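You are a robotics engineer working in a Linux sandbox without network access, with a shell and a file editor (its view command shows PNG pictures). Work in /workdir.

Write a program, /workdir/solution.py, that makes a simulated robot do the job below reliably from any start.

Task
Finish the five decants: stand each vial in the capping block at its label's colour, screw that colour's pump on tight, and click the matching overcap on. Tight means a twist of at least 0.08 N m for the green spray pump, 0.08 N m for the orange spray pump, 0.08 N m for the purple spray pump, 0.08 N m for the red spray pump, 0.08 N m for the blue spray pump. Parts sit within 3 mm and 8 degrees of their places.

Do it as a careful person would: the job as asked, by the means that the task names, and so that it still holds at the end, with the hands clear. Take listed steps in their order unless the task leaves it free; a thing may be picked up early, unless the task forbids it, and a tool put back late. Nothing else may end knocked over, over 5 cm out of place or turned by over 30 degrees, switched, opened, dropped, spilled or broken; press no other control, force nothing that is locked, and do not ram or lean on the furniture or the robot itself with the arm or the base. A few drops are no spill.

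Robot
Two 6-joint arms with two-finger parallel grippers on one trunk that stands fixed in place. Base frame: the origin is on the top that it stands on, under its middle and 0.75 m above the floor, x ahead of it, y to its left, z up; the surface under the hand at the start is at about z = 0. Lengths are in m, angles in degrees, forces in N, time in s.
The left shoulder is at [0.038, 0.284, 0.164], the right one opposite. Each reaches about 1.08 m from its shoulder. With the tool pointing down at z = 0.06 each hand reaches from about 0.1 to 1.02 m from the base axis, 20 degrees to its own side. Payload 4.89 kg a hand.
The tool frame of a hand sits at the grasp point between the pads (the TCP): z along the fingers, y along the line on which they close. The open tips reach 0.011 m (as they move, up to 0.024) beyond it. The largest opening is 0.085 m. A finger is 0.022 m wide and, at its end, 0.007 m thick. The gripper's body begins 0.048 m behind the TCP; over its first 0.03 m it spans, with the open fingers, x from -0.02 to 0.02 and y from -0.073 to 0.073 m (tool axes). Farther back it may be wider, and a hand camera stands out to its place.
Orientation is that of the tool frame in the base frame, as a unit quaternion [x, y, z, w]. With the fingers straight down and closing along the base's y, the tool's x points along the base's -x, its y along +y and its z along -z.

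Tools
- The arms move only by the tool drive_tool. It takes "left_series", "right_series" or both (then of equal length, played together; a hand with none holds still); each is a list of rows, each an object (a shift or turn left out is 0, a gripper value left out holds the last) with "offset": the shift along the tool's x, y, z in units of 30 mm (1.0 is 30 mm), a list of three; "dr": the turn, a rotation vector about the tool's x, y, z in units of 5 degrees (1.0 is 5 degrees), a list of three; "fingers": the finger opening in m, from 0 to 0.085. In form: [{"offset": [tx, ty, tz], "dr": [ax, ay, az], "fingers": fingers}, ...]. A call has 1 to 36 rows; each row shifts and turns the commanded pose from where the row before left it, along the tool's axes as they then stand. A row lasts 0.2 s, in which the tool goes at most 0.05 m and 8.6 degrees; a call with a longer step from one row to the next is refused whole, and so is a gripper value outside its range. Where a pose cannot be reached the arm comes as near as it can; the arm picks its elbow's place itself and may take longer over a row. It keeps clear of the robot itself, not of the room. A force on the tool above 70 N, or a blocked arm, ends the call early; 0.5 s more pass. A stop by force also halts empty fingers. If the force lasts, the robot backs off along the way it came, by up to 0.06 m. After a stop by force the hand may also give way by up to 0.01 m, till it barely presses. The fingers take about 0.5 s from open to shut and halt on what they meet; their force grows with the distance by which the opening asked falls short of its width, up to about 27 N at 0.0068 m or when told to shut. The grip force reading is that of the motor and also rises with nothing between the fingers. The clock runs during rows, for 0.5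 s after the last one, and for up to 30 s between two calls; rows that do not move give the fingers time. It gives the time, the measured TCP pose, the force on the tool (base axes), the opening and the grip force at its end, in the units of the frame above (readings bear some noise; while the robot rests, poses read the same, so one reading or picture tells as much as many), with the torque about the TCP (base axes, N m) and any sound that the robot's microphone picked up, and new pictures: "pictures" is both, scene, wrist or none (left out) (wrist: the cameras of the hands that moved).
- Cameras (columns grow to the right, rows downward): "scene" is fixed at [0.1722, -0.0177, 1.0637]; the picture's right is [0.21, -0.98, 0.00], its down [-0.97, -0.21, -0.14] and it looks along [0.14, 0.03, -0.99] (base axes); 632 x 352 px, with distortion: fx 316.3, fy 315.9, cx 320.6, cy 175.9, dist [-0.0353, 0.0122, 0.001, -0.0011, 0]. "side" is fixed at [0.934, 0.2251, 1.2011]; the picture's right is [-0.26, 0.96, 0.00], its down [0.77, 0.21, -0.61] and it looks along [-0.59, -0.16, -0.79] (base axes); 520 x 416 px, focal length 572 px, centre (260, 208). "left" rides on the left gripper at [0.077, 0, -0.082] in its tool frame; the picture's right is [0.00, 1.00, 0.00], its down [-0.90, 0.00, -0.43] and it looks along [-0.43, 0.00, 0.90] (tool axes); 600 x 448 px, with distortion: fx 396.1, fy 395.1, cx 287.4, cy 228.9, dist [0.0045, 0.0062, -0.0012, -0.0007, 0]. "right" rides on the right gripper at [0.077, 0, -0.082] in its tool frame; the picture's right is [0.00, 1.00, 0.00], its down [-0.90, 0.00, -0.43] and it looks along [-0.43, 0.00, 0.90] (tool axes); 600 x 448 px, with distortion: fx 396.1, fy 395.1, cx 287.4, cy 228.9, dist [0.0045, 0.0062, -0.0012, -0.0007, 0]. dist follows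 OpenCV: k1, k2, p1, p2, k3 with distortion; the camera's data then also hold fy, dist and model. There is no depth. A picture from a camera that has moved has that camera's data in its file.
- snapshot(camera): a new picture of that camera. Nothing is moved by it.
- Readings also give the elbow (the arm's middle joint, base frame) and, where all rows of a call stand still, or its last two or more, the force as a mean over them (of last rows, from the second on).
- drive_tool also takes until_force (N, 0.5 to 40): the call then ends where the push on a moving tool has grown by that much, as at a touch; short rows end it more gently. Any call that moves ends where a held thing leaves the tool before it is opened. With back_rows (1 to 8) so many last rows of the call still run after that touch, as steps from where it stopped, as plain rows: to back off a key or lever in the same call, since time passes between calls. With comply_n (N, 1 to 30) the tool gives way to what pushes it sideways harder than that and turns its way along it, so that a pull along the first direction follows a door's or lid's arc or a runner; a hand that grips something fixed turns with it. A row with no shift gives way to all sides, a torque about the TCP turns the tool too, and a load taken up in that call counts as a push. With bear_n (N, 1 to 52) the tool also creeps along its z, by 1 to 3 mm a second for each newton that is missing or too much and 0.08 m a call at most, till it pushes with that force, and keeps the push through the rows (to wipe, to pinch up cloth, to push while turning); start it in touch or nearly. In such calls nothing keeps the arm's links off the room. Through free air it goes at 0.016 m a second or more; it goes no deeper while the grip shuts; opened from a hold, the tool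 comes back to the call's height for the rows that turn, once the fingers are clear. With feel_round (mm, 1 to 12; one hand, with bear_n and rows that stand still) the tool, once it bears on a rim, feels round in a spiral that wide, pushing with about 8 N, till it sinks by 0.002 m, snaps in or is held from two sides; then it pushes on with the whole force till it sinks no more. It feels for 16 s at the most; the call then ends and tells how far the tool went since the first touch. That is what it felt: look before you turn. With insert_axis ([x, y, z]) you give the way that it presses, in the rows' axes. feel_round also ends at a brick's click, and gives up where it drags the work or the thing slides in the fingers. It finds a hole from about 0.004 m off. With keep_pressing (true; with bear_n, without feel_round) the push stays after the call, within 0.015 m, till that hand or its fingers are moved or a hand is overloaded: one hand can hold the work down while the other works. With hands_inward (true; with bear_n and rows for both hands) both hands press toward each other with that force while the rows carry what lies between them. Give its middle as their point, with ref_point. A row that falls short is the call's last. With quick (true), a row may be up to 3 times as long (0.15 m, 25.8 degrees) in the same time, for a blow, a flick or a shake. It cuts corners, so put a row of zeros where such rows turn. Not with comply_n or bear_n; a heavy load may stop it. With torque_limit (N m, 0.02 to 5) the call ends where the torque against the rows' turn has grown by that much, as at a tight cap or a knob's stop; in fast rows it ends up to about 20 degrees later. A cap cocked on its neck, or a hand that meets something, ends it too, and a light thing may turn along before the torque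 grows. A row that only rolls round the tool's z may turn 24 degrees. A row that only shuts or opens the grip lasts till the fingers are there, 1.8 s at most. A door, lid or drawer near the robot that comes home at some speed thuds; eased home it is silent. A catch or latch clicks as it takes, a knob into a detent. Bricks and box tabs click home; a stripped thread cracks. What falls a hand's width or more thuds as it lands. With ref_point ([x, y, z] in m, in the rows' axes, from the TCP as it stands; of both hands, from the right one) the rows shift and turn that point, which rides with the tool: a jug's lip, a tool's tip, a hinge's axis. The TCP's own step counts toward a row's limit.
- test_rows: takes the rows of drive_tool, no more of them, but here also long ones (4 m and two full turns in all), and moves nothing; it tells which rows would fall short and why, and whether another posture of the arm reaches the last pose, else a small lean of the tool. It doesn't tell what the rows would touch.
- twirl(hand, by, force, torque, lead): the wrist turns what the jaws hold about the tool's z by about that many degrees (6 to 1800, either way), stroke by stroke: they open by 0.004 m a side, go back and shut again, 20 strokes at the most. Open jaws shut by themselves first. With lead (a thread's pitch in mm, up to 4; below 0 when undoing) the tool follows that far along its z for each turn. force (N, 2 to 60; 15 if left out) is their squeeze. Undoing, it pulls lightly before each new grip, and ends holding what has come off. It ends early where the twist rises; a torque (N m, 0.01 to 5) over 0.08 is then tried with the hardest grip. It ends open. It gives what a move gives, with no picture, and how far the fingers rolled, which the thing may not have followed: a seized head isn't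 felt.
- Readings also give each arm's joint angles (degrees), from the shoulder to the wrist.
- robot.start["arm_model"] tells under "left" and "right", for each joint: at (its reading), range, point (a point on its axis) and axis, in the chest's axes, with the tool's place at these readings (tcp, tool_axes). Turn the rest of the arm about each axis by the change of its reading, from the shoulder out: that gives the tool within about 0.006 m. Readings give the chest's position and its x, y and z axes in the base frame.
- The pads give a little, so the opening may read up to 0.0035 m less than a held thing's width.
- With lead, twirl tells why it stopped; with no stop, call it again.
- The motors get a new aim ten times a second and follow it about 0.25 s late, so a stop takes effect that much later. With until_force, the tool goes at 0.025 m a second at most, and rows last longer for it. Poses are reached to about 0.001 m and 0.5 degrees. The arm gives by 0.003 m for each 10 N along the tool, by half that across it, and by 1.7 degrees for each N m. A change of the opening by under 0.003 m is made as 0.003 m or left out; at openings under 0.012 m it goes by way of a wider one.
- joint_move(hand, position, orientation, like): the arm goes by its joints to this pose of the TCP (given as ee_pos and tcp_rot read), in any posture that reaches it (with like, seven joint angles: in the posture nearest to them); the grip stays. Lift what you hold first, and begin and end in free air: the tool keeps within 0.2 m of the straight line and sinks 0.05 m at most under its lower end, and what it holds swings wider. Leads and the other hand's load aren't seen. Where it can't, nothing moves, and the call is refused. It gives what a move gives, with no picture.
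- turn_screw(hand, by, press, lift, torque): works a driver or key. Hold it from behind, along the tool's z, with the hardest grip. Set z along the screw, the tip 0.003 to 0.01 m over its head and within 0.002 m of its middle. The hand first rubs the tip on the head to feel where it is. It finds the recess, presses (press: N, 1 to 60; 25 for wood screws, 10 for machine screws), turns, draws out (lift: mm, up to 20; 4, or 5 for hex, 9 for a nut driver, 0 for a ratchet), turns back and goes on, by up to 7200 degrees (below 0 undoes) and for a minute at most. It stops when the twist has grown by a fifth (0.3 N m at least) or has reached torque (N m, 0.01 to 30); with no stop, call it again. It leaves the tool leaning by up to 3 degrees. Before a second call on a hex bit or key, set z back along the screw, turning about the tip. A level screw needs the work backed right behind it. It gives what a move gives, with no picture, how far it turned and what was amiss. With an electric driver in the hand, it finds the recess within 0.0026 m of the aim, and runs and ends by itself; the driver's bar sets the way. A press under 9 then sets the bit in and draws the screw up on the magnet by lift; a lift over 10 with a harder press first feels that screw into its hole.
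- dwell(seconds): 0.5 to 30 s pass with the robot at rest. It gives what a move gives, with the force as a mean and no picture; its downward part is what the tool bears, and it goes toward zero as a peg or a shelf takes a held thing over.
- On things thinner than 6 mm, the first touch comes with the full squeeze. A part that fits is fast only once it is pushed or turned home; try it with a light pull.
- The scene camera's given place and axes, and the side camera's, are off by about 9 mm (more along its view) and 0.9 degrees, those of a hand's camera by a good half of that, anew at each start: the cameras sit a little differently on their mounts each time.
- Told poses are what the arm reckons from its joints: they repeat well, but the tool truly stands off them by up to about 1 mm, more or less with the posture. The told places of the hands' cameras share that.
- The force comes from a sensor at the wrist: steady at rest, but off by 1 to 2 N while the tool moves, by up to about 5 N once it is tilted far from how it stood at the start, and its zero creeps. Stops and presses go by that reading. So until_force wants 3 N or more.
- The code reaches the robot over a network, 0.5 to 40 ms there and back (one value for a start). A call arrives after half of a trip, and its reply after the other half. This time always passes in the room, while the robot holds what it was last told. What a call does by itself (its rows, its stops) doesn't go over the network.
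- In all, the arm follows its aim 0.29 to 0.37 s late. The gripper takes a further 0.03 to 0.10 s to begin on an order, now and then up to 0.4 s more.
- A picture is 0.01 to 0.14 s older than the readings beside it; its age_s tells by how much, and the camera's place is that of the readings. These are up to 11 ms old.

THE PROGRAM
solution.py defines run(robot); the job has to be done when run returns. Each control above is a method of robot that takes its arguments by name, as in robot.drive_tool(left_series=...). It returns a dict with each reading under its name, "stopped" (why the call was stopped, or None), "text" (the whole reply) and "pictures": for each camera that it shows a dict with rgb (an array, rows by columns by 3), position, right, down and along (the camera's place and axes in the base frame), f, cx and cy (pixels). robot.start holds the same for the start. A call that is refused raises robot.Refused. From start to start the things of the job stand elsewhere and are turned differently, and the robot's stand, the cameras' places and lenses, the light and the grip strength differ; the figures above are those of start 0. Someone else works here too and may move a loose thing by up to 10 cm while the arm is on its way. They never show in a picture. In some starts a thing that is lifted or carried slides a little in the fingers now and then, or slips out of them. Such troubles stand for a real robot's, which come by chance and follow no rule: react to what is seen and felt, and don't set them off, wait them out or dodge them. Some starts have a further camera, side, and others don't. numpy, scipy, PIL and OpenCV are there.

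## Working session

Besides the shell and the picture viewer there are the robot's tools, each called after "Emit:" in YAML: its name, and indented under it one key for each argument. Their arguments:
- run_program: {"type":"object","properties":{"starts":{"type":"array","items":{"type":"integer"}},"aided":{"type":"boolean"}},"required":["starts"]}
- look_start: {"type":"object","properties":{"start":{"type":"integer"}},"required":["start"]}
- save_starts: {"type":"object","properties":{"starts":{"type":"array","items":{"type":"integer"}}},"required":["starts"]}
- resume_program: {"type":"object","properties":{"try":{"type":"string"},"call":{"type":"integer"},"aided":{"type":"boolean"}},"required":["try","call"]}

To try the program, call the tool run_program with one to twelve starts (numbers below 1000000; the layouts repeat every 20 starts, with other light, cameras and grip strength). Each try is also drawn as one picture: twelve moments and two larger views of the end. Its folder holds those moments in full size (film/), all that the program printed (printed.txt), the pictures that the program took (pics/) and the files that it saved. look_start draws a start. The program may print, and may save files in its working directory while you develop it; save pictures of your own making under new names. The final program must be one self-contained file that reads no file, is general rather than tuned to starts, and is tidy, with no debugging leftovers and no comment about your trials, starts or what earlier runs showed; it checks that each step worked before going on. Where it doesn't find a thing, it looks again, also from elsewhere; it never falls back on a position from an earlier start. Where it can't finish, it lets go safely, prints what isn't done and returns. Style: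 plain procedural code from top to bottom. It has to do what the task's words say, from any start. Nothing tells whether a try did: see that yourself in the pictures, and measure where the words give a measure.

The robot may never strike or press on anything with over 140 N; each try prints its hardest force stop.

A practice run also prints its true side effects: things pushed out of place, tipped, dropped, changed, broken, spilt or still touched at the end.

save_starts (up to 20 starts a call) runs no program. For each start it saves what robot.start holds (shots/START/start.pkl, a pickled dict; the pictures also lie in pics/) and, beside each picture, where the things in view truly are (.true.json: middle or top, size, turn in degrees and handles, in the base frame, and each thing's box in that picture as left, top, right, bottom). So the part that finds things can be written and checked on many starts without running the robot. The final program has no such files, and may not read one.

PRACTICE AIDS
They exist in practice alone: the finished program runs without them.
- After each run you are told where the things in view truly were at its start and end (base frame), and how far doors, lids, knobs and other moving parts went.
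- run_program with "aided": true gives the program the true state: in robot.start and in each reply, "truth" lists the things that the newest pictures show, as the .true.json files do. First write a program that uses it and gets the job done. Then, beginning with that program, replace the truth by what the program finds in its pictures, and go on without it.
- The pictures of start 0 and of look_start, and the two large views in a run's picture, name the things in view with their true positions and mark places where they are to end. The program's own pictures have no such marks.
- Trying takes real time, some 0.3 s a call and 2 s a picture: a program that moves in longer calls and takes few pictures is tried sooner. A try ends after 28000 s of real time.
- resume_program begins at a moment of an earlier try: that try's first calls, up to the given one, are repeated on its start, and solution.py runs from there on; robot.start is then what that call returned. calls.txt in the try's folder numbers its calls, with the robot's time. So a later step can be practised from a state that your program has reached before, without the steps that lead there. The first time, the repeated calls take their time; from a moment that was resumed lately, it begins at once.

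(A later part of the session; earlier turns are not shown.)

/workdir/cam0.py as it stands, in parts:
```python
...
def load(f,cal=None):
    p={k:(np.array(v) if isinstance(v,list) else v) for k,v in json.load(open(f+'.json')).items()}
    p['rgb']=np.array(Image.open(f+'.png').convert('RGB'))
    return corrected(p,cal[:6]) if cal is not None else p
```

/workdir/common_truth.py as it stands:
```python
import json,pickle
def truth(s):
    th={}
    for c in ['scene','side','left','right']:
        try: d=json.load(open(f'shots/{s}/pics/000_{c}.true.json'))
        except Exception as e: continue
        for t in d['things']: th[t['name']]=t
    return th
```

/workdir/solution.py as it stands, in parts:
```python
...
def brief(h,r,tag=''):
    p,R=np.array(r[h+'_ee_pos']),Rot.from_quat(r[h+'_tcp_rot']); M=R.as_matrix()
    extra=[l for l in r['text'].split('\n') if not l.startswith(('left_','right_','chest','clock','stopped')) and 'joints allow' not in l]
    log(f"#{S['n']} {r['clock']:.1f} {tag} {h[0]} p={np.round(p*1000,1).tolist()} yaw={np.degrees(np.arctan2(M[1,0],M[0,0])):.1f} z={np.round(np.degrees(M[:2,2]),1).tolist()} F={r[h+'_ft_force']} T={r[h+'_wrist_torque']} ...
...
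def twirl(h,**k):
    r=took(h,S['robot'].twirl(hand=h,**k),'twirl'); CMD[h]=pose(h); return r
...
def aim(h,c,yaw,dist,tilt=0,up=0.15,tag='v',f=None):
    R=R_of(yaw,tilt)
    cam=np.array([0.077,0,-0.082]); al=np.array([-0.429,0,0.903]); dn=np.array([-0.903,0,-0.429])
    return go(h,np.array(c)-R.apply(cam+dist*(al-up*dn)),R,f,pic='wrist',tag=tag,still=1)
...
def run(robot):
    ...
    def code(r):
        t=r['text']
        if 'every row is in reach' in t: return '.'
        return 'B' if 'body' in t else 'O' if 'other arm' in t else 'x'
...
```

View /workdir/v/a.png

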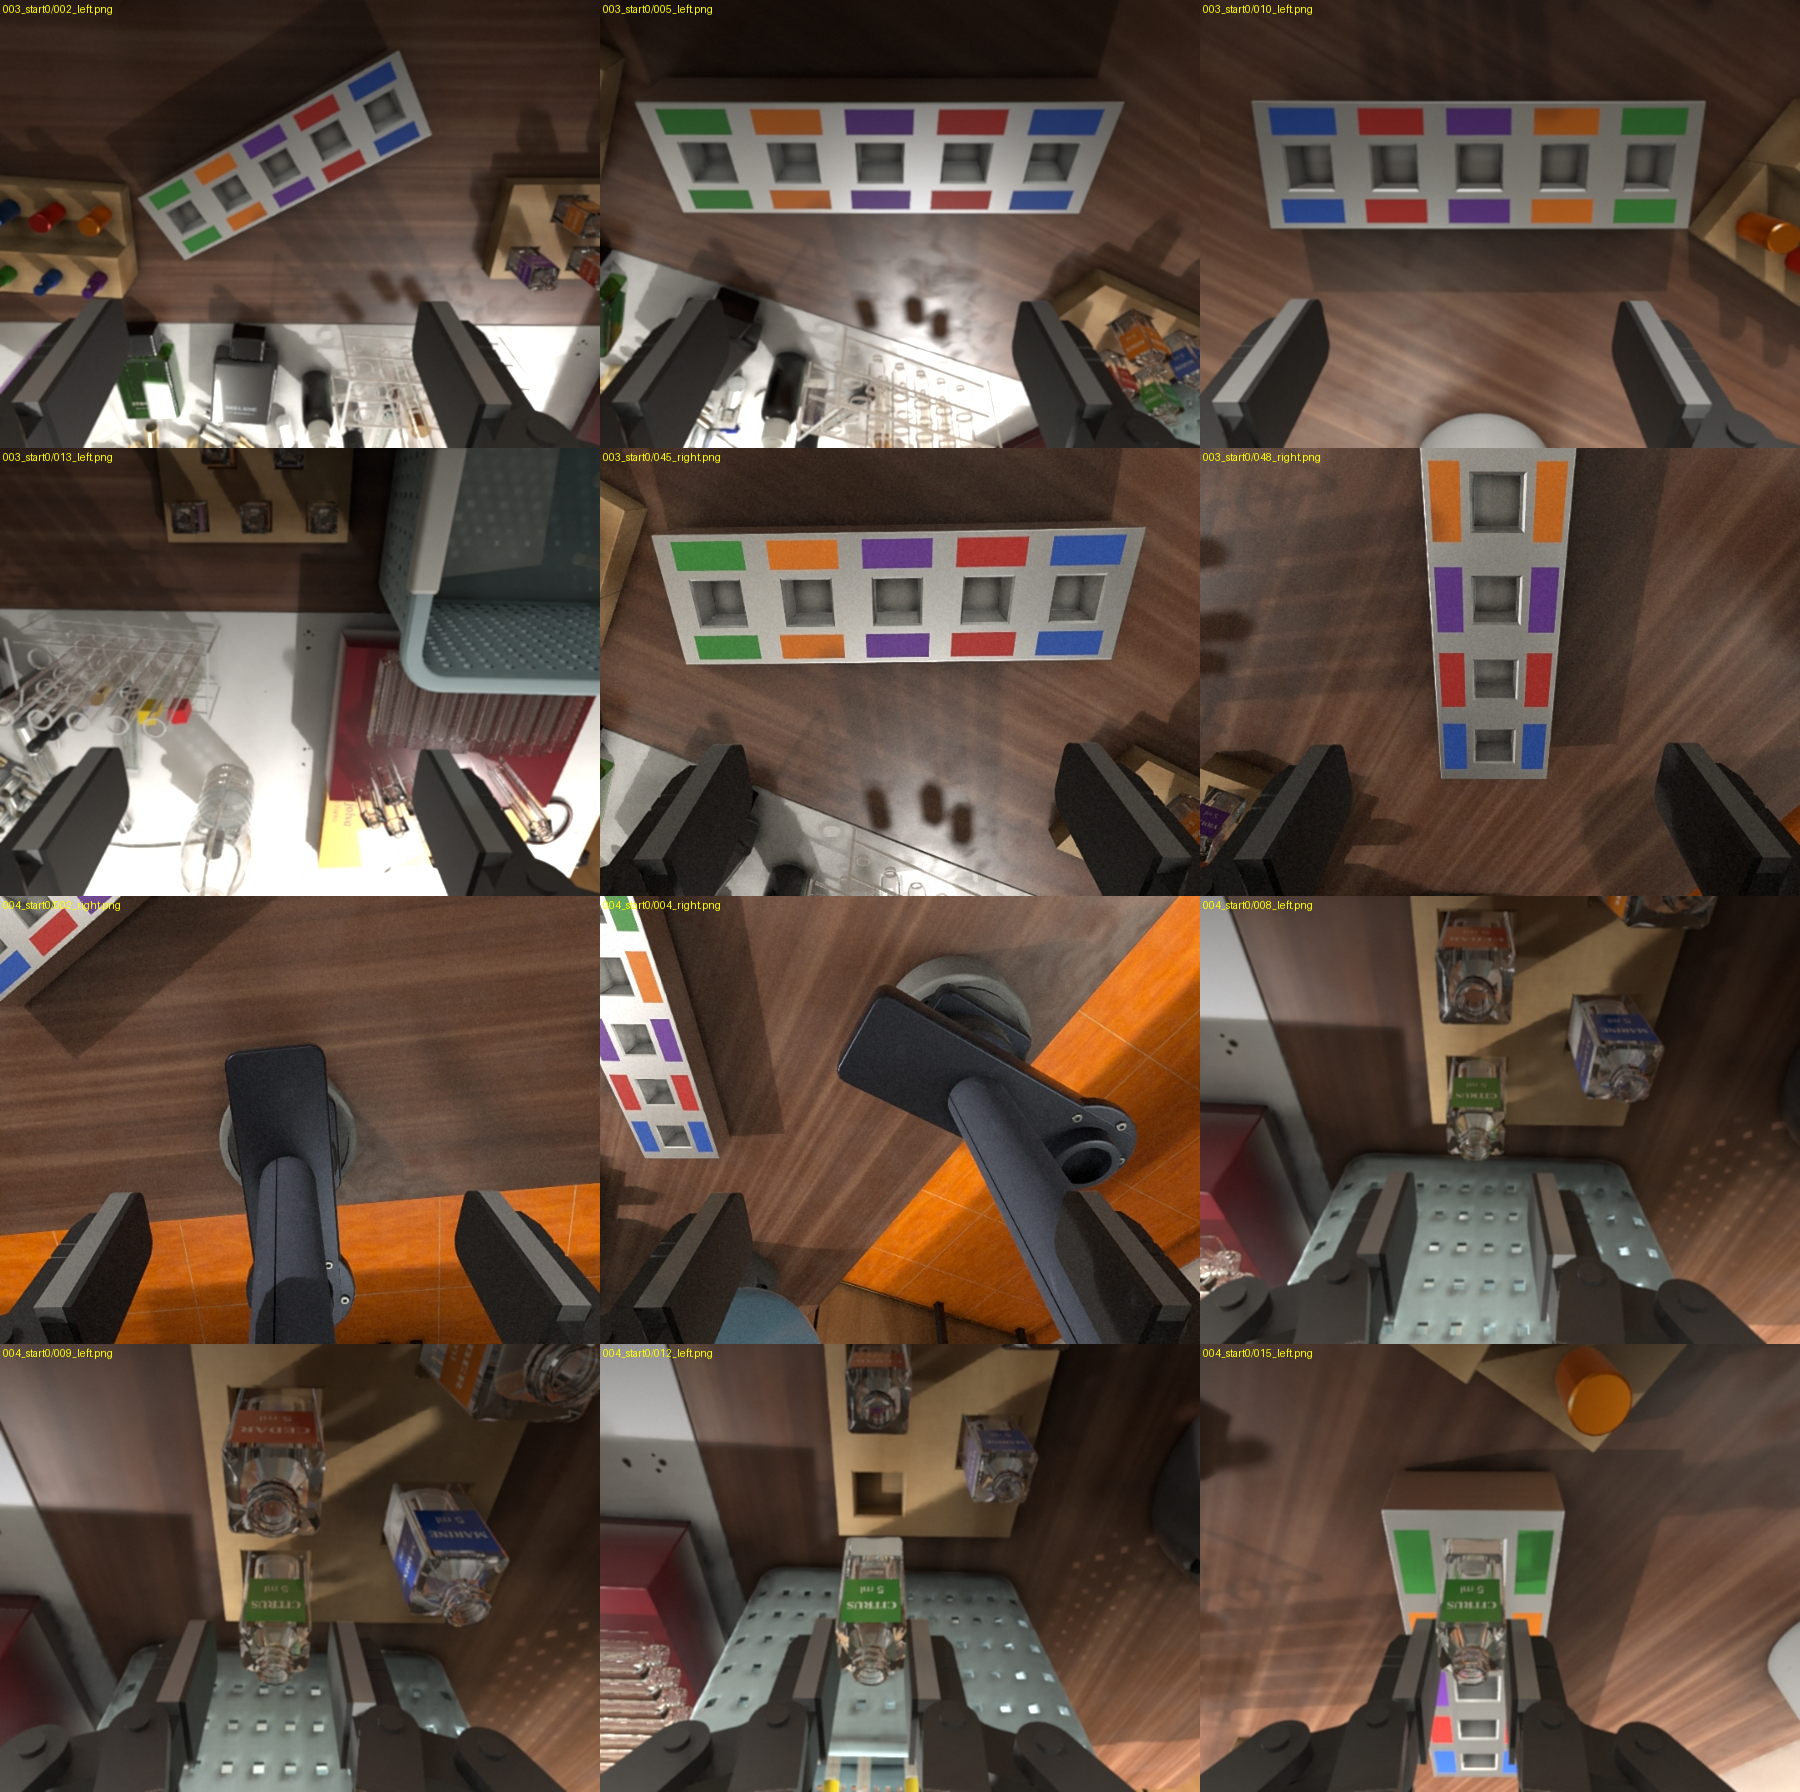

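```bash
cd /workdir; df -h . | tail -1; head -8 runs/011_start4/calls.txt | cut -c1-200; grep -n -i "twirl" runs/00[6-9]*/log.txt | cut -c1-420 | head; python - <<'E'
import pickle,numpy as np
from scipy.spatial.transform import Rotation as Rot
from common_truth import *
for s in range(0,20,4):
    r=pickle.load(open(f'shots/{s}/start.pkl','rb')); p=r['pictures']['right']; R=Rot.from_quat(r['right_tcp_rot'])
    print(s,R.inv().apply(p['position']-np.array(r['right_ee_pos'])).round(4),R.inv().apply(p['along']).round(4),p['along'],p['f'],p['cx'],p['cy'],p['rgb'].shape,r['right_ee_pos'],r['left_ee_pos'])
E
```

```text
/dev/vda        252G  1.6G   80G   2% /
1 1.6 s drive_tool
2 4.5 s drive_tool
3 7.8 s drive_tool
4 7.8 s snapshot
5 7.8 s test_rows
6 7.8 s test_rows
7 7.9 s test_rows
8 7.9 s test_rows
runs/008_start0/log.txt:5:#5 87.5 twirl r p=[237.1, 36.1, 85.9] yaw=-146.6 z=[0.2, -0.2] F=[-1.3, -0.6, 0.5] T=[0.1, -0.18, 0.02] w=0.0211 g=0.1 the twist at the wrist rose to the torque asked for ['fingers rolled: 242.0', 'strokes: 4']
runs/008_start0/log.txt:8:#7 99.6 twirl r p=[237.2, 36.1, 85.9] yaw=-173.2 z=[0.2, -0.2] F=[0.2, -0.6, 0.4] T=[0.11, 0.03, 0.01] w=0.0211 g=0.1 the twist at the wrist rose to the torque asked for ['fingers rolled: 14.0', 'strokes: 2']
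runs/008_start0/log.txt:11:#9 111.2 twirl r p=[237.3, 36.0, 85.9] yaw=177.0 z=[0.2, -0.2] F=[-0.6, -0.5, 0.8] T=[0.09, -0.07, 0.0] w=0.0204 g=0.1 the twist at the wrist rose to the torque asked for ['fingers rolled: 7.0', 'strokes: 2']
0 [ 0.0764  0.0012 -0.0809] [-4.288e-01  1.000e-04  9.034e-01] [ 4.288e-01  1.000e-04 -9.034e-01] 396.1 287.4 228.9 (448, 600, 3) [0.5145, -0.2236, 0.2873] [0.52, 0.2104, 0.3484]
4 [ 0.0768  0.0015 -0.0809] [-0.4304  0.0018  0.9027] [ 4.322e-01 -9.000e-04 -9.018e-01] 396.1 287.4 228.9 (448, 600, 3) [0.6135, -0.3706, 0.3056] [0.5444, 0.1366, 0.3496]
8 [ 0.0757  0.0006 -0.0809] [-4.300e-01 -6.000e-04  9.028e-01] [ 4.300e-01 -6.000e-04 -9.028e-01] 396.1 287.4 228.9 (448, 600, 3) [0.5576, -0.0593, 0.3229] [0.6056, 0.4304, 0.2896]
12 [ 0.0775  0.0009 -0.0809] [-0.4293  0.0011  0.9031] [ 0.4293  0.0011 -0.9031] 396.1 287.4 228.9 (448, 600, 3) [0.5337, -0.2692, 0.2982] [0.6277, 0.2539, 0.2592]
16 [ 0.0778  0.0009 -0.0811] [-4.305e-01  2.000e-04  9.026e-01] [ 4.305e-01  2.000e-04 -9.026e-01] 396.1 287.4 228.9 (448, 600, 3) [0.6145, -0.2684, 0.3217] [0.5494, 0.1175, 0.335]
```

```bash
cd /workdir; python - <<'E'
import pickle,numpy as np,glob
from scipy.spatial.transform import Rotation as Rot
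np.set_printoptions(precision=2,suppress=True)
for f in sorted(glob.glob('runs/00[346]_start0/r0*.pkl')):
    r=pickle.load(open(f,'rb'))
    for h,p in r['pictures'].items():
        if h in('left','right') and h+'_tcp_rot' in r:
            R=Rot.from_quat(r[h+'_tcp_rot'])
            print(f[5:24],h,R.inv().apply(p['position']-np.array(r[h+'_ee_pos']))*1e3,np.degrees(R.inv().apply(p['along'])),np.degrees(R.inv().apply(p['right'])),p['position'])
E
```

```text
003_start0/r001_sur left [ 76.87  -0.16 -82.41] [-24.56   0.02  51.77] [ 0.05 57.3  -0.  ] [0.22 0.25 0.38]
003_start0/r002_v.p left [ 76.99  -0.04 -81.74] [-24.68  -0.01  51.71] [ 0.1  57.3   0.06] [0.11 0.11 0.32]
003_start0/r003_v.p left [ 76.77  -0.33 -82.04] [-24.63   0.02  51.73] [ 0.07 57.3   0.  ] [0.14 0.08 0.23]
003_start0/r004_v.p left [ 76.7   -0.08 -82.09] [-24.59  -0.05  51.76] [ 0.02 57.3   0.07] [0.1  0.06 0.2 ]
003_start0/r005_v.p left [ 77.    -0.05 -82.09] [-24.69  -0.02  51.7 ] [ 0.   57.3   0.02] [0.16 0.16 0.23]
003_start0/r006_v.p left [ 76.95   0.07 -82.2 ] [-24.7   -0.01  51.7 ] [-0.01 57.3   0.  ] [0.21 0.17 0.23]
003_start0/r007_v.p left [ 76.73   0.15 -82.27] [-24.68   0.05  51.71] [ 0.12 57.3  -0.  ] [0.25 0.14 0.23]
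003_start0/r008_v.p left [ 76.96   0.14 -82.08] [-24.68  -0.01  51.71] [ 0.04 57.3   0.03] [0.22 0.12 0.23]
003_start0/r009_v.p left [ 76.98   0.55 -82.1 ] [-24.69  -0.03  51.7 ] [ 0.03 57.3   0.05] [0.27 0.15 0.32]
003_start0/r010_x.p left [ 77.01   0.24 -81.82] [-24.71  -0.03  51.69] [ 0.02 57.3   0.05] [0.29 0.33 0.38]
003_start0/r011_x.p left [ 77.01  -0.06 -82.07] [-24.6   -0.08  51.75] [-0.02 57.3   0.07] [0.25 0.4  0.38]
003_start0/r012_x.p left [ 77.05  -0.09 -82.23] [-24.61   0.08  51.74] [ 0.02 57.3  -0.08] [0.3  0.28 0.38]
003_start0/r013_x.p left [ 77.07   0.15 -81.92] [-24.63   0.01  51.73] [ 0.09 57.3   0.03] [0.28 0.36 0.44]
003_start0/r014_sur right [ 76.44   1.34 -80.96] [-24.63  -0.01  51.73] [ 0.02 57.3   0.01] [ 0.22 -0.11  0.33]
003_start0/r038_v.p right [ 75.98   1.16 -81.06] [-24.57  -0.04  51.76] [-0.01 57.29  0.04] [0.14 0.08 0.22]
003_start0/r039_v.p right [ 75.47  -0.34 -80.92] [-24.57  -0.02  51.76] [ 0.03 57.3   0.04] [0.2  0.05 0.22]
003_start0/r040_v.p right [ 76.06  -1.31 -81.03] [-24.66   0.12  51.72] [ 0.05 57.29 -0.11] [0.22 0.06 0.22]
004_start0/r002_pol right [ 76.85  -1.43 -80.68] [-24.66   0.1   51.72] [ 0.06 57.3  -0.08] [ 0.1  -0.01  0.32]
004_start0/r003_pol right [ 76.22  -1.15 -80.98] [-24.64   0.04  51.73] [ 0.09 57.29  0.  ] [ 0.1  -0.09  0.3 ]
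004_start0/r005_[30 left [ 77.12   0.43 -81.77] [-24.67   0.04  51.71] [ 0.01 57.3  -0.04] [0.3  0.26 0.28]
004_start0/r006_[28 left [ 77.04  -0.02 -82.03] [-24.65   0.16  51.72] [ 0.01 57.29 -0.17] [0.28 0.34 0.16]
004_start0/r007_[28 left [ 76.87  -0.22 -82.08] [-24.56   0.13  51.76] [ 0.01 57.3  -0.13] [0.28 0.34 0.13]
004_start0/r009_shu left [ 76.87  -0.22 -82.08] [-24.58   0.13  51.76] [ 0.   57.3  -0.14] [0.28 0.34 0.13]
004_start0/r010_[28 left [ 77.15  -0.12 -82.09] [-24.69   0.    51.71] [ 0.02 57.3   0.01] [0.28 0.33 0.19]
004_start0/r011_[23 left [ 77.07   0.26 -81.94] [-24.62   0.03  51.74] [-0.04 57.3  -0.05] [ 0.28 -0.05  0.19]
004_start0/r012_[23 left [ 76.62   0.38 -82.03] [-24.62   0.03  51.74] [-0.06 57.3  -0.07] [ 0.28 -0.05  0.15]
004_start0/r013_[23 left [ 76.64   0.21 -82.34] [-24.62   0.02  51.74] [-0.06 57.29 -0.05] [ 0.28 -0.05  0.13]
004_start0/r015_ope left [ 77.    -0.06 -82.13] [-24.71   0.05  51.69] [ 0.03 57.29 -0.04] [ 0.29 -0.05  0.13]
004_start0/r016_[23 left [ 76.88   0.11 -82.2 ] [-24.58   0.03  51.76] [ 0.04 57.3  -0.03] [ 0.29 -0.05  0.19]
006_start0/r003_via left [ 76.91  -0.08 -82.19] [-24.65   0.13  51.73] [ 0.05 57.29 -0.12] [ 0.32 -0.02  0.2 ]
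006_start0/r004_pum left [ 76.58   0.25 -81.86] [-24.62   0.09  51.74] [ 0.01 57.3  -0.1 ] [ 0.32 -0.02  0.2 ]
006_start0/r006_cap left [ 76.67  -0.36 -81.88] [-24.65   0.07  51.72] [ 0.17 57.29 -0.  ] [0.17 0.02 0.14]
```

```bash
cd /workdir; mkdir -p src; cat > src/a_head.py <<'E'
"""Finish five decants: vials into the capping block, pumps screwed tight, overcaps clicked on.

The right hand does the work and finds everything with its own camera; the left arm is folded
out of its way. A pose is [x, y, z, yaw, tilt]: yaw is the heading of the tool's x axis (the
camera's side) and a negative tilt leans the hand toward that side.
"""
from itertools import combinations
from types import SimpleNamespace

import cv2
import numpy as np
from scipy.optimize import least_squares
from scipy.spatial.transform import Rotation

COLOURS = ('green', 'orange', 'purple', 'red', 'blue')
HUES = {'green': (80, 160), 'orange': (14, 42), 'purple': (250, 305), 'red': (342, 373),
        'blue': (200, 242)}

# The capping block: a row of pockets with a coloured patch on either side of each.
BLOCK_TOP, POCKET_FLOOR, PITCH = 0.032, 0.012, 0.043
PATCH_OFFSET, PATCH_HALF = 0.0225, (0.016, 0.00625)

CAMERA_MOUNT = np.array([0.077, 0.0, -0.082])
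TRAVEL_Z = 0.165
FINGERTIPS = 0.0234
UP = np.array([0.0, 0.0, 1.0])

rig = SimpleNamespace()


class Trouble(Exception):
    """A step did not come off."""

E
cat > src/b_motion.py <<'E'

# ---------------------------------------------------------------- moving

def attitude(pose):
    return Rotation.from_euler('ZXY', [pose[3], 180, pose[4]], degrees=True)


def wrap(angle, period=360):
    return (angle + period / 2) % period - period / 2


def heading(yaw):
    return np.array([np.cos(np.radians(yaw)), np.sin(np.radians(yaw)), 0.0])


def tool_frame(hand='right'):
    return np.array(rig.reply[hand + '_ee_pos']), Rotation.from_quat(rig.reply[hand + '_tcp_rot'])


def tool_pose():
    """The measured pose; its yaw counts whole turns as the wrist does."""
    place, turn = tool_frame()
    _, across, along = turn.as_matrix().T
    yaw = np.degrees(np.arctan2(across[1], across[0])) + 90
    joints = rig.reply['right_joint angles']
    wrist = 180 + joints[0] - joints[6]
    tilt = np.degrees(np.arctan2(along @ heading(yaw), -along[2]))
    return np.array([*place, wrist + wrap(yaw - wrist), tilt])


def raised(pose, z):
    return np.array([pose[0], pose[1], z, pose[3], pose[4]])


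def way(start, stops, step=0.04, turn=8.0):
    """Poses, one a row, along straight legs through the stops; each leg eases in and out."""
    poses = []
    for stop in stops:
        leg = np.asarray(stop, float) - start
        size = max(np.linalg.norm(leg[:3]) / step, np.linalg.norm(leg[3:]) / turn)
        count = int(np.ceil(size)) + (size > 1)
        shares = np.ones(max(count, 1))
        shares[[0, -1]] = 0.5
        poses += [start + leg * share for share in np.cumsum(shares) / shares.sum()]
        start = start + leg
    return poses


def rows_through(frame, poses):
    place, turn = frame
    rows = []
    for pose in poses:
        next_place, next_turn = pose[:3], attitude(pose)
        rows.append({'offset': (turn.inv().apply(next_place - place) / 0.03).tolist(),
                     'dr': ((turn.inv() * next_turn).as_rotvec(degrees=True) / 5).tolist()})
        place, turn = next_place, next_turn
    return rows


def reachable(stops):
    poses = way(rig.pose, stops, step=0.2, turn=60.0)
    rows = rows_through(rig.aim, poses)
    return 'every row is in reach' in rig.robot.test_rows(right_series=rows)['text']


def take_reading(reply):
    """Carry on from where the tool is found to be."""
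    rig.reply = reply
    rig.aim, rig.pose = tool_frame(), tool_pose()
    return reply


def drive(poses, fingers=None, rest=0, **options):
    """Play the poses, keeping track of the pose that the arm was last told."""
    rows = rows_through(rig.aim, poses) + [{} for _ in range(rest)]
    if fingers is not None:
        rows[0]['fingers'] = fingers
    for first in range(0, len(rows), 36):
        rig.reply = rig.robot.drive_tool(right_series=rows[first:first + 36], **options)
        if rig.reply['stopped'] or 'out of reach' in rig.reply['text'] or 'bear_n' in options:
            return take_reading(rig.reply)
    if poses:
        rig.pose = np.array(poses[-1])
        rig.aim = rig.pose[:3], attitude(rig.pose)
    return rig.reply


def move(*stops, step=0.04, fingers=None, rest=0):
    """Go through free air, and take the drift out of the tracked aim on arrival."""
    reply = drive(way(rig.pose, stops, step), fingers, rest)
    place, turn = tool_frame()
    if reply['stopped'] or np.linalg.norm(place - stops[-1][:3]) > 0.006:
        take_reading(reply)
        raise Trouble('the hand did not get through: %s' % (reply['stopped'] or 'out of reach'))
    slack = (rig.aim[1].inv() * turn).as_rotvec()
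    rig.aim = (rig.aim[0] + 0.4 * (place - rig.aim[0]),
               rig.aim[1] * Rotation.from_rotvec(0.4 * slack))


def route(goal):
    """Stops that lead to the goal over the top of everything, or None."""
    for height in (TRAVEL_Z, TRAVEL_Z + 0.07):
        here = raised(rig.pose, max(height, rig.pose[2]))
        there = raised(goal, max(height, goal[2]))
        detour = (here + there) / 2
        detour[0], detour[2] = max(detour[0], 0.27), max(detour[2], 0.22)
        for stops in ([here, there, goal], [here, detour, there, goal]):
            if reachable(stops):
                return stops
    return None


def travel(goal, fingers=None):
    stops = route(goal)
    if stops is None:
        raise Trouble('no way to %s' % np.round(goal, 3))
    move(*stops, fingers=fingers, rest=1)


def set_fingers(opening):
    return drive([], opening, rest=1)['right_grip_width']


def lower(z, force, step=0.003):
    """Go straight down to z or to a touch; tells whether it touched."""
    reply = drive(way(rig.pose, [raised(rig.pose, z)], step), until_force=force)
    return bool(reply['stopped'])


def make_room():
    """Raise both hands over the clutter and fold the left arm up and away."""
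    move(raised(rig.pose, max(rig.pose[2], 0.33)))
    start = np.array([*rig.reply['left_ee_pos'], 180, 0])
    stops = [raised(start, 0.42), [0.5, 0.25, 0.45, 180, 0], [0.33, 0.15, 0.70, 155, -80]]
    rows = rows_through(tool_frame('left'), way(start, stops))
    for first in range(0, len(rows), 36):
        rig.reply = rig.robot.drive_tool(left_series=rows[first:first + 36])

E
cat > src/c_camera.py <<'E'

# ---------------------------------------------------------------- the hand camera

def camera_view(picture):
    """A picture with the camera's nominal place and axes at that moment."""
    left, _, right = np.linalg.svd(np.stack([picture[k] for k in ('right', 'down', 'along')], 1))
    place, turn = tool_frame()
    lens = np.array([[picture['f'], 0, picture['cx']],
                     [0, picture.get('fy', picture['f']), picture['cy']], [0, 0, 1]])
    return SimpleNamespace(rgb=np.asarray(picture['rgb']), lens=lens,
                           dist=np.array(picture.get('dist', np.zeros(5)), float),
                           place=place + turn.apply(CAMERA_MOUNT), axes=left @ right,
                           tcp=place, turn=turn)


def remounted(view, mount):
    """The view with the camera shifted and turned on its mount."""
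    return SimpleNamespace(**{**vars(view), 'place': view.place + view.axes @ mount[:3],
                              'axes': view.axes @ cv2.Rodrigues(mount[3:6])[0]})


def look():
    return remounted(camera_view(rig.robot.snapshot(camera='right')['pictures']['right']),
                     rig.mount)


def viewpoint(target, yaw, tilt, distance):
    """The pose from which the camera sees the target just above the fingers."""
    pose = np.array([0, 0, 0, yaw, tilt], float)
    sight = np.array([-0.30, 0, 0.954])
    pose[:3] = target - attitude(pose).apply(CAMERA_MOUNT + distance * sight)
    return pose


def project(view, points):
    local = (points - view.place) @ view.axes
    x, y = (local[..., i] / np.maximum(local[..., 2], 1e-3) for i in (0, 1))
    k1, k2, p1, p2 = view.dist[:4]
    r2 = np.minimum(x * x + y * y, 2.0)
    gain = 1 + k1 * r2 + k2 * r2 * r2
    bent = np.stack([x * gain + 2 * p1 * x * y + p2 * (r2 + 2 * x * x),
                     y * gain + 2 * p2 * x * y + p1 * (r2 + 2 * y * y)], -1)
    return bent * view.lens.diagonal()[:2] + view.lens[:2, 2]


def on_level(view, pixels, z):
    """Where the rays through these pixels meet the level z."""
    flat = cv2.undistortPoints(np.array(pixels, float).reshape(-1, 1, 2), view.lens, view.dist)
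    rays = np.c_[flat[:, 0], np.ones(len(flat))] @ view.axes.T
    return view.place + rays * (z - view.place[2]) / np.minimum(rays[:, 2:], -0.05)


def sample(image, pixels):
    grid = pixels.reshape(len(pixels), -1, 2).astype('f4')
    values = cv2.remap(image, grid[..., 0], grid[..., 1], cv2.INTER_LINEAR)
    return values.reshape(pixels.shape[:-1] + image.shape[2:])


def in_frame(view, pixels, margin=6):
    size = np.array(view.rgb.shape[1::-1])
    return ((pixels > margin) & (pixels < size - margin)).all(-1)


def colour_mask(view, colour, saturation):
    hsv = cv2.cvtColor(cv2.GaussianBlur(view.rgb, (0, 0), 0.8), cv2.COLOR_RGB2HSV_FULL)
    low, high = HUES[colour]
    return ((hsv[..., 0] * (360 / 256) - low) % 360 < high - low) & (hsv[..., 1] > 255 * saturation)

E
cat > src/d_block.py <<'E'

# ---------------------------------------------------------------- the capping block

def on_block(block, points):
    """Block coordinates to the base frame; a block is [x, y, z of its top, yaw]."""
    return Rotation.from_euler('z', block[3], degrees=True).apply(points) + block[:3]


def pocket(colour):
    return on_block(rig.block, [(rig.order.index(colour) - 2) * PITCH, 0, 0])


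def patch_blobs(view):
    """Colour, pixel and place of whatever has a patch's colour and about its size."""
    found = []
    for colour in COLOURS:
        mask = colour_mask(view, colour, 0.55 if colour in ('orange', 'red') else 0.3)
        mask = cv2.morphologyEx(mask.astype('u1'), cv2.MORPH_OPEN, np.ones((3, 3), 'u1'))
        for outline in cv2.findContours(mask, cv2.RETR_EXTERNAL, cv2.CHAIN_APPROX_SIMPLE)[0]:
            if cv2.contourArea(outline) < 40:
                continue
            flat = on_level(view, outline, BLOCK_TOP)[:, :2].astype('f4')
            middle, sides, _ = cv2.minAreaRect(flat * 1000)
            if 8 < min(sides) < 17 and 24 < max(sides) < 39:
                found.append((colour, np.array(middle) / 1000))
    return found


def read_block(view):
    """The block's rough pose and the order of its colours, if all of it is in view."""
    blobs = patch_blobs(view)
    pockets = [(a[0], (a[1] + b[1]) / 2) for a, b in combinations(blobs, 2) if a[0] == b[0]
               and abs(np.linalg.norm(a[1] - b[1]) / (2 * PATCH_OFFSET) - 1) < 0.15]
    for (_, first), (_, last) in combinations(pockets, 2):
        if abs(np.linalg.norm(last - first) / (4 * PITCH) - 1) > 0.1:
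            continue
        order = [colour for spot in np.linspace(first, last, 5) for colour, middle in pockets
                 if np.linalg.norm(middle - spot) < 0.008]
        if sorted(order) == sorted(COLOURS):
            yaw = np.degrees(np.arctan2(*(last - first)[::-1]))
            return np.array([*(first + last) / 2, BLOCK_TOP, yaw]), order
    return None


def patch_middles():
    return [(colour, np.array([(k - 2) * PITCH, side * PATCH_OFFSET, 0]))
            for k, colour in enumerate(rig.order) for side in (-1, 1)]


def spot_block(view):
    """The block's rough pose from any three or more of its patches, or None."""
    blobs, patches = patch_blobs(view), patch_middles()
    pairs = [(local, seen) for colour, local in patches for other, seen in blobs if other == colour]
    if len(pairs) < 3:
        return None
    local = np.array([complex(*p[0][:2]) for p in pairs])
    seen = np.array([complex(*p[1]) for p in pairs])
    best = np.zeros(len(pairs), bool)
    for i, j in combinations(range(len(pairs)), 2):
        if local[i] != local[j]:
            spin = (seen[i] - seen[j]) / (local[i] - local[j])
            agree = abs(seen[i] + spin * (local - local[i]) - seen) < 0.005
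            if abs(abs(spin) - 1) < 0.1 and agree.sum() > best.sum():
                best = agree
    if best.sum() < 3:
        return None
    local, seen = local[best], seen[best]
    spin = np.vdot(local - local.mean(), seen - seen.mean())
    middle = seen.mean() - spin / abs(spin) * local.mean()
    return np.array([middle.real, middle.imag, BLOCK_TOP, np.angle(spin, deg=True)])


def patch_edges():
    """Points on the patches' edges with their outward normals, in block coordinates."""
    points, normals = [], []
    for _, middle in patch_middles():
        for axis, count in ((0, 3), (1, 7)):
            for side in (-1, 1):
                for share in np.linspace(-0.7, 0.7, count):
                    normal, along = side * np.eye(3)[axis], np.eye(3)[1 - axis]
                    points.append(middle + normal * PATCH_HALF[axis]
                                  + along * share * PATCH_HALF[1 - axis])
                    normals.append(normal)
    return np.array(points), np.array(normals)


def find_edges(view, points, normals, tangents, reach):
    """Where colour falls off across each edge point: pixels, pixel normals and strengths."""
    pixels = project(view, points)
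    along = project(view, points + 1e-4 * tangents) - pixels
    along /= np.linalg.norm(along, axis=1, keepdims=True) + 1e-12
    across = along[:, ::-1] * [1, -1]
    across *= np.sign(((project(view, points + 1e-4 * normals) - pixels) * across).sum(1))[:, None]
    steps = np.arange(-reach - 1, reach + 1.01, 0.25)
    grid = (pixels[:, None, None] + steps[:, None, None] * across[:, None, None]
            + np.arange(-2, 3)[:, None] * along[:, None, None])
    profile = sample(view.rgb.astype('f4'), grid).mean(2)
    chroma = np.linalg.norm(profile - profile.mean(2, keepdims=True), axis=2)
    fall = chroma[:, :-8] - chroma[:, 8:]
    peak, strength = fall.argmax(1), fall.max(1)
    weight = np.clip(fall - 0.6 * strength[:, None], 0, None)
    weight *= abs(np.arange(fall.shape[1]) - peak[:, None]) < 10
    shift = weight @ steps[4:-4] / (weight.sum(1) + 1e-9)
    usable = in_frame(view, pixels, reach + 4) & (peak > 1) & (peak < fall.shape[1] - 2)
    return pixels + shift[:, None] * across, across, strength * usable


def block_edges(view, block, reach):
    """The patch edges that show in the view: block points, pixels and pixel normals."""
    points, normals = patch_edges()
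    normals = on_block(block, normals) - block[:3]
    pixels, across, strength = find_edges(view, on_block(block, points), normals,
                                          np.cross(normals, UP), reach)
    seen = strength > 8
    return points[seen], pixels[seen], across[seen]


def edge_errors(view, block, edges):
    points, pixels, across = edges
    return ((project(view, on_block(block, points)) - pixels) * across).sum(1)


def fit_block(view, block):
    """The block's pose refined on its patch edges, or None if too few of them agree."""
    for reach in (6, 3):
        edges = block_edges(view, block, reach)
        if len(edges[0]) < 20:
            return None
        fit = least_squares(lambda b: np.r_[edge_errors(view, b, edges), (b[2] - BLOCK_TOP) / 5e-4],
                            block, loss='cauchy', f_scale=0.5, x_scale=[1e-3, 1e-3, 1e-3, 1])
        block = fit.x
    return block if (abs(fit.fun) < 0.7).sum() >= max(20, 0.55 * len(fit.fun)) else None


def block_in(view):
    """The block's pose in this view, wherever it may have got to, or None."""
    rough = spot_block(view)
    return fit_block(view, rig.block if rough is None else rough)


def solve_mount(views):
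    """The camera's shift and turn on its mount that make the views agree on the block."""
    blocks = [spot_block(view) for view in views]
    blocks = [None if b is None else fit_loosely(v, b) for v, b in zip(views, blocks)]
    used = [(view, block) for view, block in zip(views, blocks) if block is not None]
    if len(used) < 4:
        return None
    edges = [block_edges(remounted(view, fit[:6]), fit[6:], 3) for view, fit in used]

    def errors(x):
        return np.concatenate([edge_errors(remounted(view, x[:6]), x[6:], found)
                               for (view, _), found in zip(used, edges)]
                              + [(x[8:9] - BLOCK_TOP) / 1e-4])

    fit = least_squares(errors, np.r_[np.zeros(6), used[-1][1][6:]], loss='soft_l1', f_scale=0.5,
                        x_scale=[1e-3] * 9 + [0.3])
    return fit.x if np.percentile(abs(fit.fun), 80) < 1.2 else None


def fit_loosely(view, block):
    """Mount and block together from one view: enough to tell where its patch edges lie."""
    x = np.r_[np.zeros(6), block]
    for reach in (7, 4):
        edges = block_edges(remounted(view, x[:6]), x[6:], reach)
        if len(edges[0]) < 40:
            return None
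        x = least_squares(lambda y: np.r_[edge_errors(remounted(view, y[:6]), y[6:], edges),
                                          y[:6] / 0.02, (y[8] - BLOCK_TOP) / 0.01],
                          x, loss='soft_l1', f_scale=0.5, x_scale=[1e-3] * 9 + [0.3]).x
    return x


def find_block():
    """Look along the desk from above until the whole block shows."""
    for distance in (0.34, 0.42):
        for y in (0.1, 0.0, 0.22, -0.12):
            travel(viewpoint(np.array([0.22, y, BLOCK_TOP]), 180, 10, distance), fingers=0.085)
            found = read_block(look())
            if found:
                return found
    raise Trouble('the capping block is not to be seen')


def calibrate():
    """Find the block, and from all round it learn how the camera sits on its mount."""
    for _ in range(3):
        rig.mount = np.zeros(6)
        rig.block, rig.order = find_block()
        views = []
        for yaw, tilt, distance in ((120, 0, 0.27), (180, -12, 0.27), (240, 12, 0.22),
                                    (300, -10, 0.25), (360, 8, 0.23), (270, 0, 0.21)):
            pose = viewpoint(rig.block[:3], yaw, tilt, distance)
            if route(pose):
                travel(pose)
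                views.append(look())
        solved = solve_mount(views)
        if solved is not None:
            rig.mount, rig.block = solved[:6], solved[6:]
            return
    raise Trouble('the views of the capping block do not agree')

E
cat > src/z_aided.py <<'E'

def true_thing(colour, kind):
    name = {'vial': dict(zip(COLOURS, ('citrus', 'amber', 'violet', 'cedar', 'marine')))[colour] + ' decant vial',
            'pump': colour + ' spray pump', 'cap': colour + ' overcap'}[kind]
    return DEV.truth[name]


def first_reachable(spots, yaws, tilts):
    for tilt in tilts:
        for yaw in yaws:
            poses = [np.array([*spot, yaw, tilt]) for spot in spots]
            stops = route(poses[0])
            if stops and reachable(stops + poses[1:]):
                return poses
    raise Trouble('out of reach')


def quarter_turns(yaw, near):
    return sorted((near + wrap(yaw - near, 90) + 90 * k for k in range(-2, 3)), key=lambda a: abs(a - near))


def over_pocket(colour, z, yaws, tilts):
    for _ in range(3):
        spot = pocket(colour)
        hover, low = first_reachable([[*spot[:2], TRAVEL_Z], [*spot[:2], z]], yaws(), tilts)
        travel(hover)
        tag('over ' + colour)
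        block = block_in(look())
        note('block', None if block is None else np.round((block - rig.block) * [1e3, 1e3, 1e3, 1], 2))
        if block is None:
            block = spot_again()
        rig.block = block
        if np.linalg.norm(pocket(colour) - spot) < 0.004:
            break
    return np.array([*pocket(colour)[:2], TRAVEL_Z, hover[3], hover[4]])


def spot_again():
    travel(viewpoint(np.array([0.22, 0.1, BLOCK_TOP]), 180, 10, 0.36))
    return block_in(look())


def fetch(colour, kind, z_rel, opening, yaws, tilt):
    for _ in range(3):
        t = true_thing(colour, kind)
        if t['tilt'] > 10:
            raise Trouble('%s %s is down' % (colour, kind))
        spot = np.array([*t['centre'][:2], t['foot_top_z'][0] + z_rel])
        hover, low = first_reachable([[*spot[:2], 0.13], spot], yaws(t), [tilt])
        pose = viewpoint(np.array(t['centre']), hover[3], tilt, 0.19)
        if route(pose):
            travel(pose, fingers=opening)
            tag('view %s %s' % (kind, colour)); look()
        travel(raised(hover, spot[2] + 0.04), fingers=opening)
        tag('hover %s %s' % (kind, colour)); look()
        if np.linalg.norm(np.array(true_thing(colour, kind)['centre']) - t['centre']) < 0.002:
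            break
    if lower(spot[2], 8, 0.005):
        raise Trouble('touched')
    width = set_fingers(0.0)
    tag('held %s %s' % (kind, colour)); look()
    move(raised(rig.pose, TRAVEL_Z), rest=1)
    tag('lifted %s %s' % (kind, colour)); look()
    if rig.reply['right_grip_width'] < 0.005:
        raise Trouble('slipped')


def do_vial(colour):
    fetch(colour, 'vial', 0.056, 0.036, lambda t: quarter_turns(t['yaw'], 270), -15)
    hover = over_pocket(colour, 0.068, lambda: quarter_turns(rig.block[3], 270), [-15])
    if rig.reply['right_grip_width'] < 0.005:
        raise Trouble('slipped')
    move(raised(hover, 0.1), rest=1)
    tag('near vial ' + colour); look()
    lower(0.06, 5, 0.004)
    set_fingers(0.036)
    move(raised(rig.pose, 0.14), rest=1)
    tag('after vial ' + colour); look()


def do_pump(colour):
    fetch(colour, 'pump', 0.0585, 0.028, lambda t: (180, 225, 135, 270), 0)
    hover = over_pocket(colour, 0.085, lambda: (260, 300, 340, 380), [0])
    if rig.reply['right_grip_width'] < 0.005:
        raise Trouble('slipped')
    move(raised(hover, 0.131), rest=1)
    tag('near pump ' + colour); look()
    lower(0.082, 3, 0.004)
    if rig.reply['right_ee_pos'][2] > 0.091:
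        tag('stuck pump ' + colour); look()
        raise Trouble('pump stuck')
    turned = rig.pose + [0, 0, 0, -110, 0]
    if not reachable([turned]):
        turned = rig.pose + [0, 0, 0, -50, 0]
    drive(way(rig.pose, [turned]), bear_n=4)
    take_reading(rig.robot.twirl(hand='right', by=400, force=15, torque=0.1, lead=1.5))
    move(raised(rig.pose, 0.15), rest=1)
    tag('after pump ' + colour); look()


def do_cap(colour):
    fetch(colour, 'cap', 0.034, 0.030, lambda t: (180, 225, 135, 270), 0)
    hover = over_pocket(colour, 0.09, lambda: (200, 260, 300, 340, 380), [0])
    if rig.reply['right_grip_width'] < 0.005:
        raise Trouble('slipped')
    move(raised(hover, 0.126), rest=1)
    tag('near cap ' + colour); look()
    lower(0.092, 4, 0.003)
    set_fingers(0.028)
    move(raised(hover, 0.125), rest=1)
    tag('loose cap ' + colour); look()
    set_fingers(0.0)
    lower(0.105, 3, 0.003)
    lower(0.095, 25, 0.001)
    move(raised(hover, 0.15), rest=1, fingers=0.03)
    tag('after cap ' + colour); look()


def run(robot):
    rig.robot = robot
    take_reading(robot.start)
    try:
        make_room()
        calibrate()
        note('mount', np.round(rig.mount[:3] * 1e3, 2), np.round(np.degrees(rig.mount[3:]), 2), np.round(rig.block, 4), rig.order)
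        for target, yaw, tilt, distance in (([0.26, 0.33, 0.03], 270, -10, 0.3), ([0.26, 0.33, 0.03], 330, -10, 0.3), ([0.26, 0.33, 0.03], 210, -10, 0.3),
                                            ([0.26, -0.13, 0.03], 180, 0, 0.33), ([0.26, -0.13, 0.03], 120, 0, 0.3)):
            pose = viewpoint(np.array(target), yaw, tilt, distance)
            if route(pose):
                travel(pose); tag('survey'); look()
        for do in (do_vial, do_pump, do_cap):
            for colour in COLOURS:
                try:
                    do(colour)
                except Trouble as trouble:
                    print(do.__name__, colour, trouble); note('TROUBLE', do.__name__, colour, trouble)
                    if 'slipped' not in str(trouble) and 'down' not in str(trouble):
                        raise
                    travel(viewpoint(np.array([*rig.pose[:2], 0.0]), 200, 0, 0.3), fingers=0.085); tag('lost'); look()
        travel(viewpoint(rig.block[:3], 200, 0, 0.3)); look()
    except Trouble as trouble:
        print('gave up:', trouble)
E
cat > src/dev.py <<'E'


# ================= development wrapper (not part of the final program)
import pickle as _pickle, time as _time, traceback as _tb
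DEV = SimpleNamespace(n=0, truth={}, tag='', recs=[], log=None, shown={})
def note(*a): print('   >>', *a, file=DEV.log, flush=True)
def tag(t): DEV.tag = t
def _truth(r):
    for t in r.get('truth', []):
        DEV.truth[t['name']] = t
        key = (tuple(t['centre']), t['yaw'], t['tilt'])
        old = DEV.shown.get(t['name'])
        if old is None or np.abs(np.subtract(old[0], key[0])).max() > 0.0011 or abs(old[2] - key[2]) > 1 or abs(wrap(old[1] - key[1])) > 2:
            DEV.shown[t['name']] = key
            rel = ''
            if DEV.n and np.linalg.norm(np.array(t['centre']) - rig.reply['right_ee_pos']) < 0.05:
                rel = 'rel' + str(np.round((np.array(t['centre']) - rig.reply['right_ee_pos']) * 1e3, 1).tolist())
            print('      T', t['name'], np.round(np.array(t['centre']) * 1e3).astype(int).tolist(), t['yaw'], t['tilt'], rel, file=DEV.log)
class _Proxy:
    def __init__(s, robot): s._r = robot; s.start = robot.start; s.Refused = robot.Refused
    def __getattr__(s, name):
        fn = getattr(s._r, name)
        def call(**k):
            r = fn(**k); DEV.n += 1
            if name == 'test_rows':
                if 'every row' not in r['text']: print(f"#{DEV.n} test", r['text'][:170].replace('\n', ' '), file=DEV.log)
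            elif name == 'snapshot':
                print(f"#{DEV.n} pic {DEV.tag}", file=DEV.log); _truth(r)
                p = {a: b for a, b in r['pictures'][k['camera']].items() if a != 'rgb'}
                DEV.recs.append(dict(n=DEV.n, tag=DEV.tag, pic=p, reply={a: b for a, b in rig.reply.items() if a.startswith('right_')}, truth=r.get('truth'),
                                     mount=getattr(rig, 'mount', None), block=getattr(rig, 'block', None), order=getattr(rig, 'order', None)))
                DEV.tag = ''
            else:
                M = Rotation.from_quat(r['right_tcp_rot']).as_matrix()
                extra = [l for l in r['text'].split('\n') if not l.startswith(('left_', 'right_', 'chest', 'clock', 'stopped')) and 'joints allow' not in l]
                opts = {a: b for a, b in k.items() if 'series' not in a and a != 'hand'}
                print(f"#{DEV.n} {r['clock']:.0f}s {name[:5]} {opts or ''} {np.round(np.array(r['right_ee_pos']) * 1e3, 1).tolist()} yaw={np.degrees(np.arctan2(M[1, 0], M[0, 0])) % 360:.1f} z={np.round(np.degrees(M[:2, 2]), 1).tolist()} F={r['right_ft_force']} Tz={r['right_wrist_torque'][2]} w={r['right_grip_width'] * 1e3:.1f} {r['stopped'] or ''} {extra or ''}".replace(', ', ','), file=DEV.log, flush=True)
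            return r
        return call
_run = run
def run(robot):
    DEV.log = open('log.txt', 'w'); t0 = _time.time(); _truth(robot.start)
    try:
        _run(_Proxy(robot))
    except Exception:
        print(_tb.format_exc()[-700:]); note(_tb.format_exc())
    finally:
        _pickle.dump(DEV.recs, open('recs.pkl', 'wb')); note('real time', round(_time.time() - t0), 'cpu', round(_time.process_time()))
E
cat src/{a_head,b_motion,c_camera,d_block,z_aided,dev}.py > solution.py; python -c "import solution"
```

```text
(no output)
```

Emit:
run_program:
  starts: [1]
  aided: true

```text
start 1: the program ran to its end; ended at 171 s after 197 calls; force stops 0; side effects: fresh citrus pump is still touched; picture: runs/012_start1/film.png
truly, at the start (base frame, m): capping block middle [0.193, 0.03, 0.016], turned -28.0 degrees; citrus decant vial middle [0.316, 0.367, 0.034], turned -90.0 degrees; amber decant vial middle [0.269, 0.286, 0.034], turned -90.0 degrees; violet decant vial middle [0.317, 0.259, 0.034], turned -90.0 degrees; cedar decant vial middle [0.317, 0.313, 0.034], turned -90.0 degrees; marine decant vial middle [0.269, 0.34, 0.034], turned -90.0 degrees; green spray pump middle [0.256, -0.161, 0.036], turned -90.0 degrees; green overcap middle [0.206, -0.198, 0.034], turned -90.0 degrees; orange spray pump middle [0.256, -0.235, 0.036], turned -90.0 degrees; orange overcap middle [0.206, -0.087, 0.034], turned -90.0 degrees; purple spray pump middle [0.256, -0.087, 0.036], turned -90.0 degrees; purple overcap middle [0.206, -0.235, 0.034], turned -90.0 degrees; red spray pump middle [0.256, -0.198, 0.036], turned -90.0 degrees; red overcap middle [0.206, -0.124, 0.034], turned -90.0 degrees; blue spray pump middle [0.256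, -0.124, 0.036], turned -90.0 degrees; blue overcap middle [0.206, -0.161, 0.034], turned -90.0 degrees
truly, at the end (base frame, m): capping block middle [0.193, 0.03, 0.016], turned -28.0 degrees; citrus decant vial middle [0.118, 0.071, 0.04], turned -117.0 degrees; amber decant vial middle [0.156, 0.051, 0.04], turned -117.0 degrees; violet decant vial middle [0.194, 0.03, 0.04], turned -117.0 degrees; cedar decant vial middle [0.232, 0.01, 0.04], turned -117.0 degrees; marine decant vial middle [0.269, -0.011, 0.04], turned -118.0 degrees; green spray pump middle [0.117, 0.069, 0.071], turned -9.0 degrees; green overcap middle [0.206, -0.198, 0.034], turned -90.0 degrees; orange spray pump middle [0.256, -0.235, 0.036], turned -90.0 degrees; orange overcap middle [0.206, -0.087, 0.034], turned -90.0 degrees; purple spray pump middle [0.256, -0.087, 0.036], turned -90.0 degrees; purple overcap middle [0.206, -0.235, 0.034], turned -90.0 degrees; red spray pump middle [0.256, -0.198, 0.036], turned -90.0 degrees; red overcap middle [0.206, -0.124, 0.034], turned -90.0 degrees; blue spray pump middle [0.256, -0.124, 0.036], turned -90.0 degrees; blue overcap middle [0.206, -0.161, 0.034], turned -90.0 degrees
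do_pump green pump stuck
gave up: pump stuck
```

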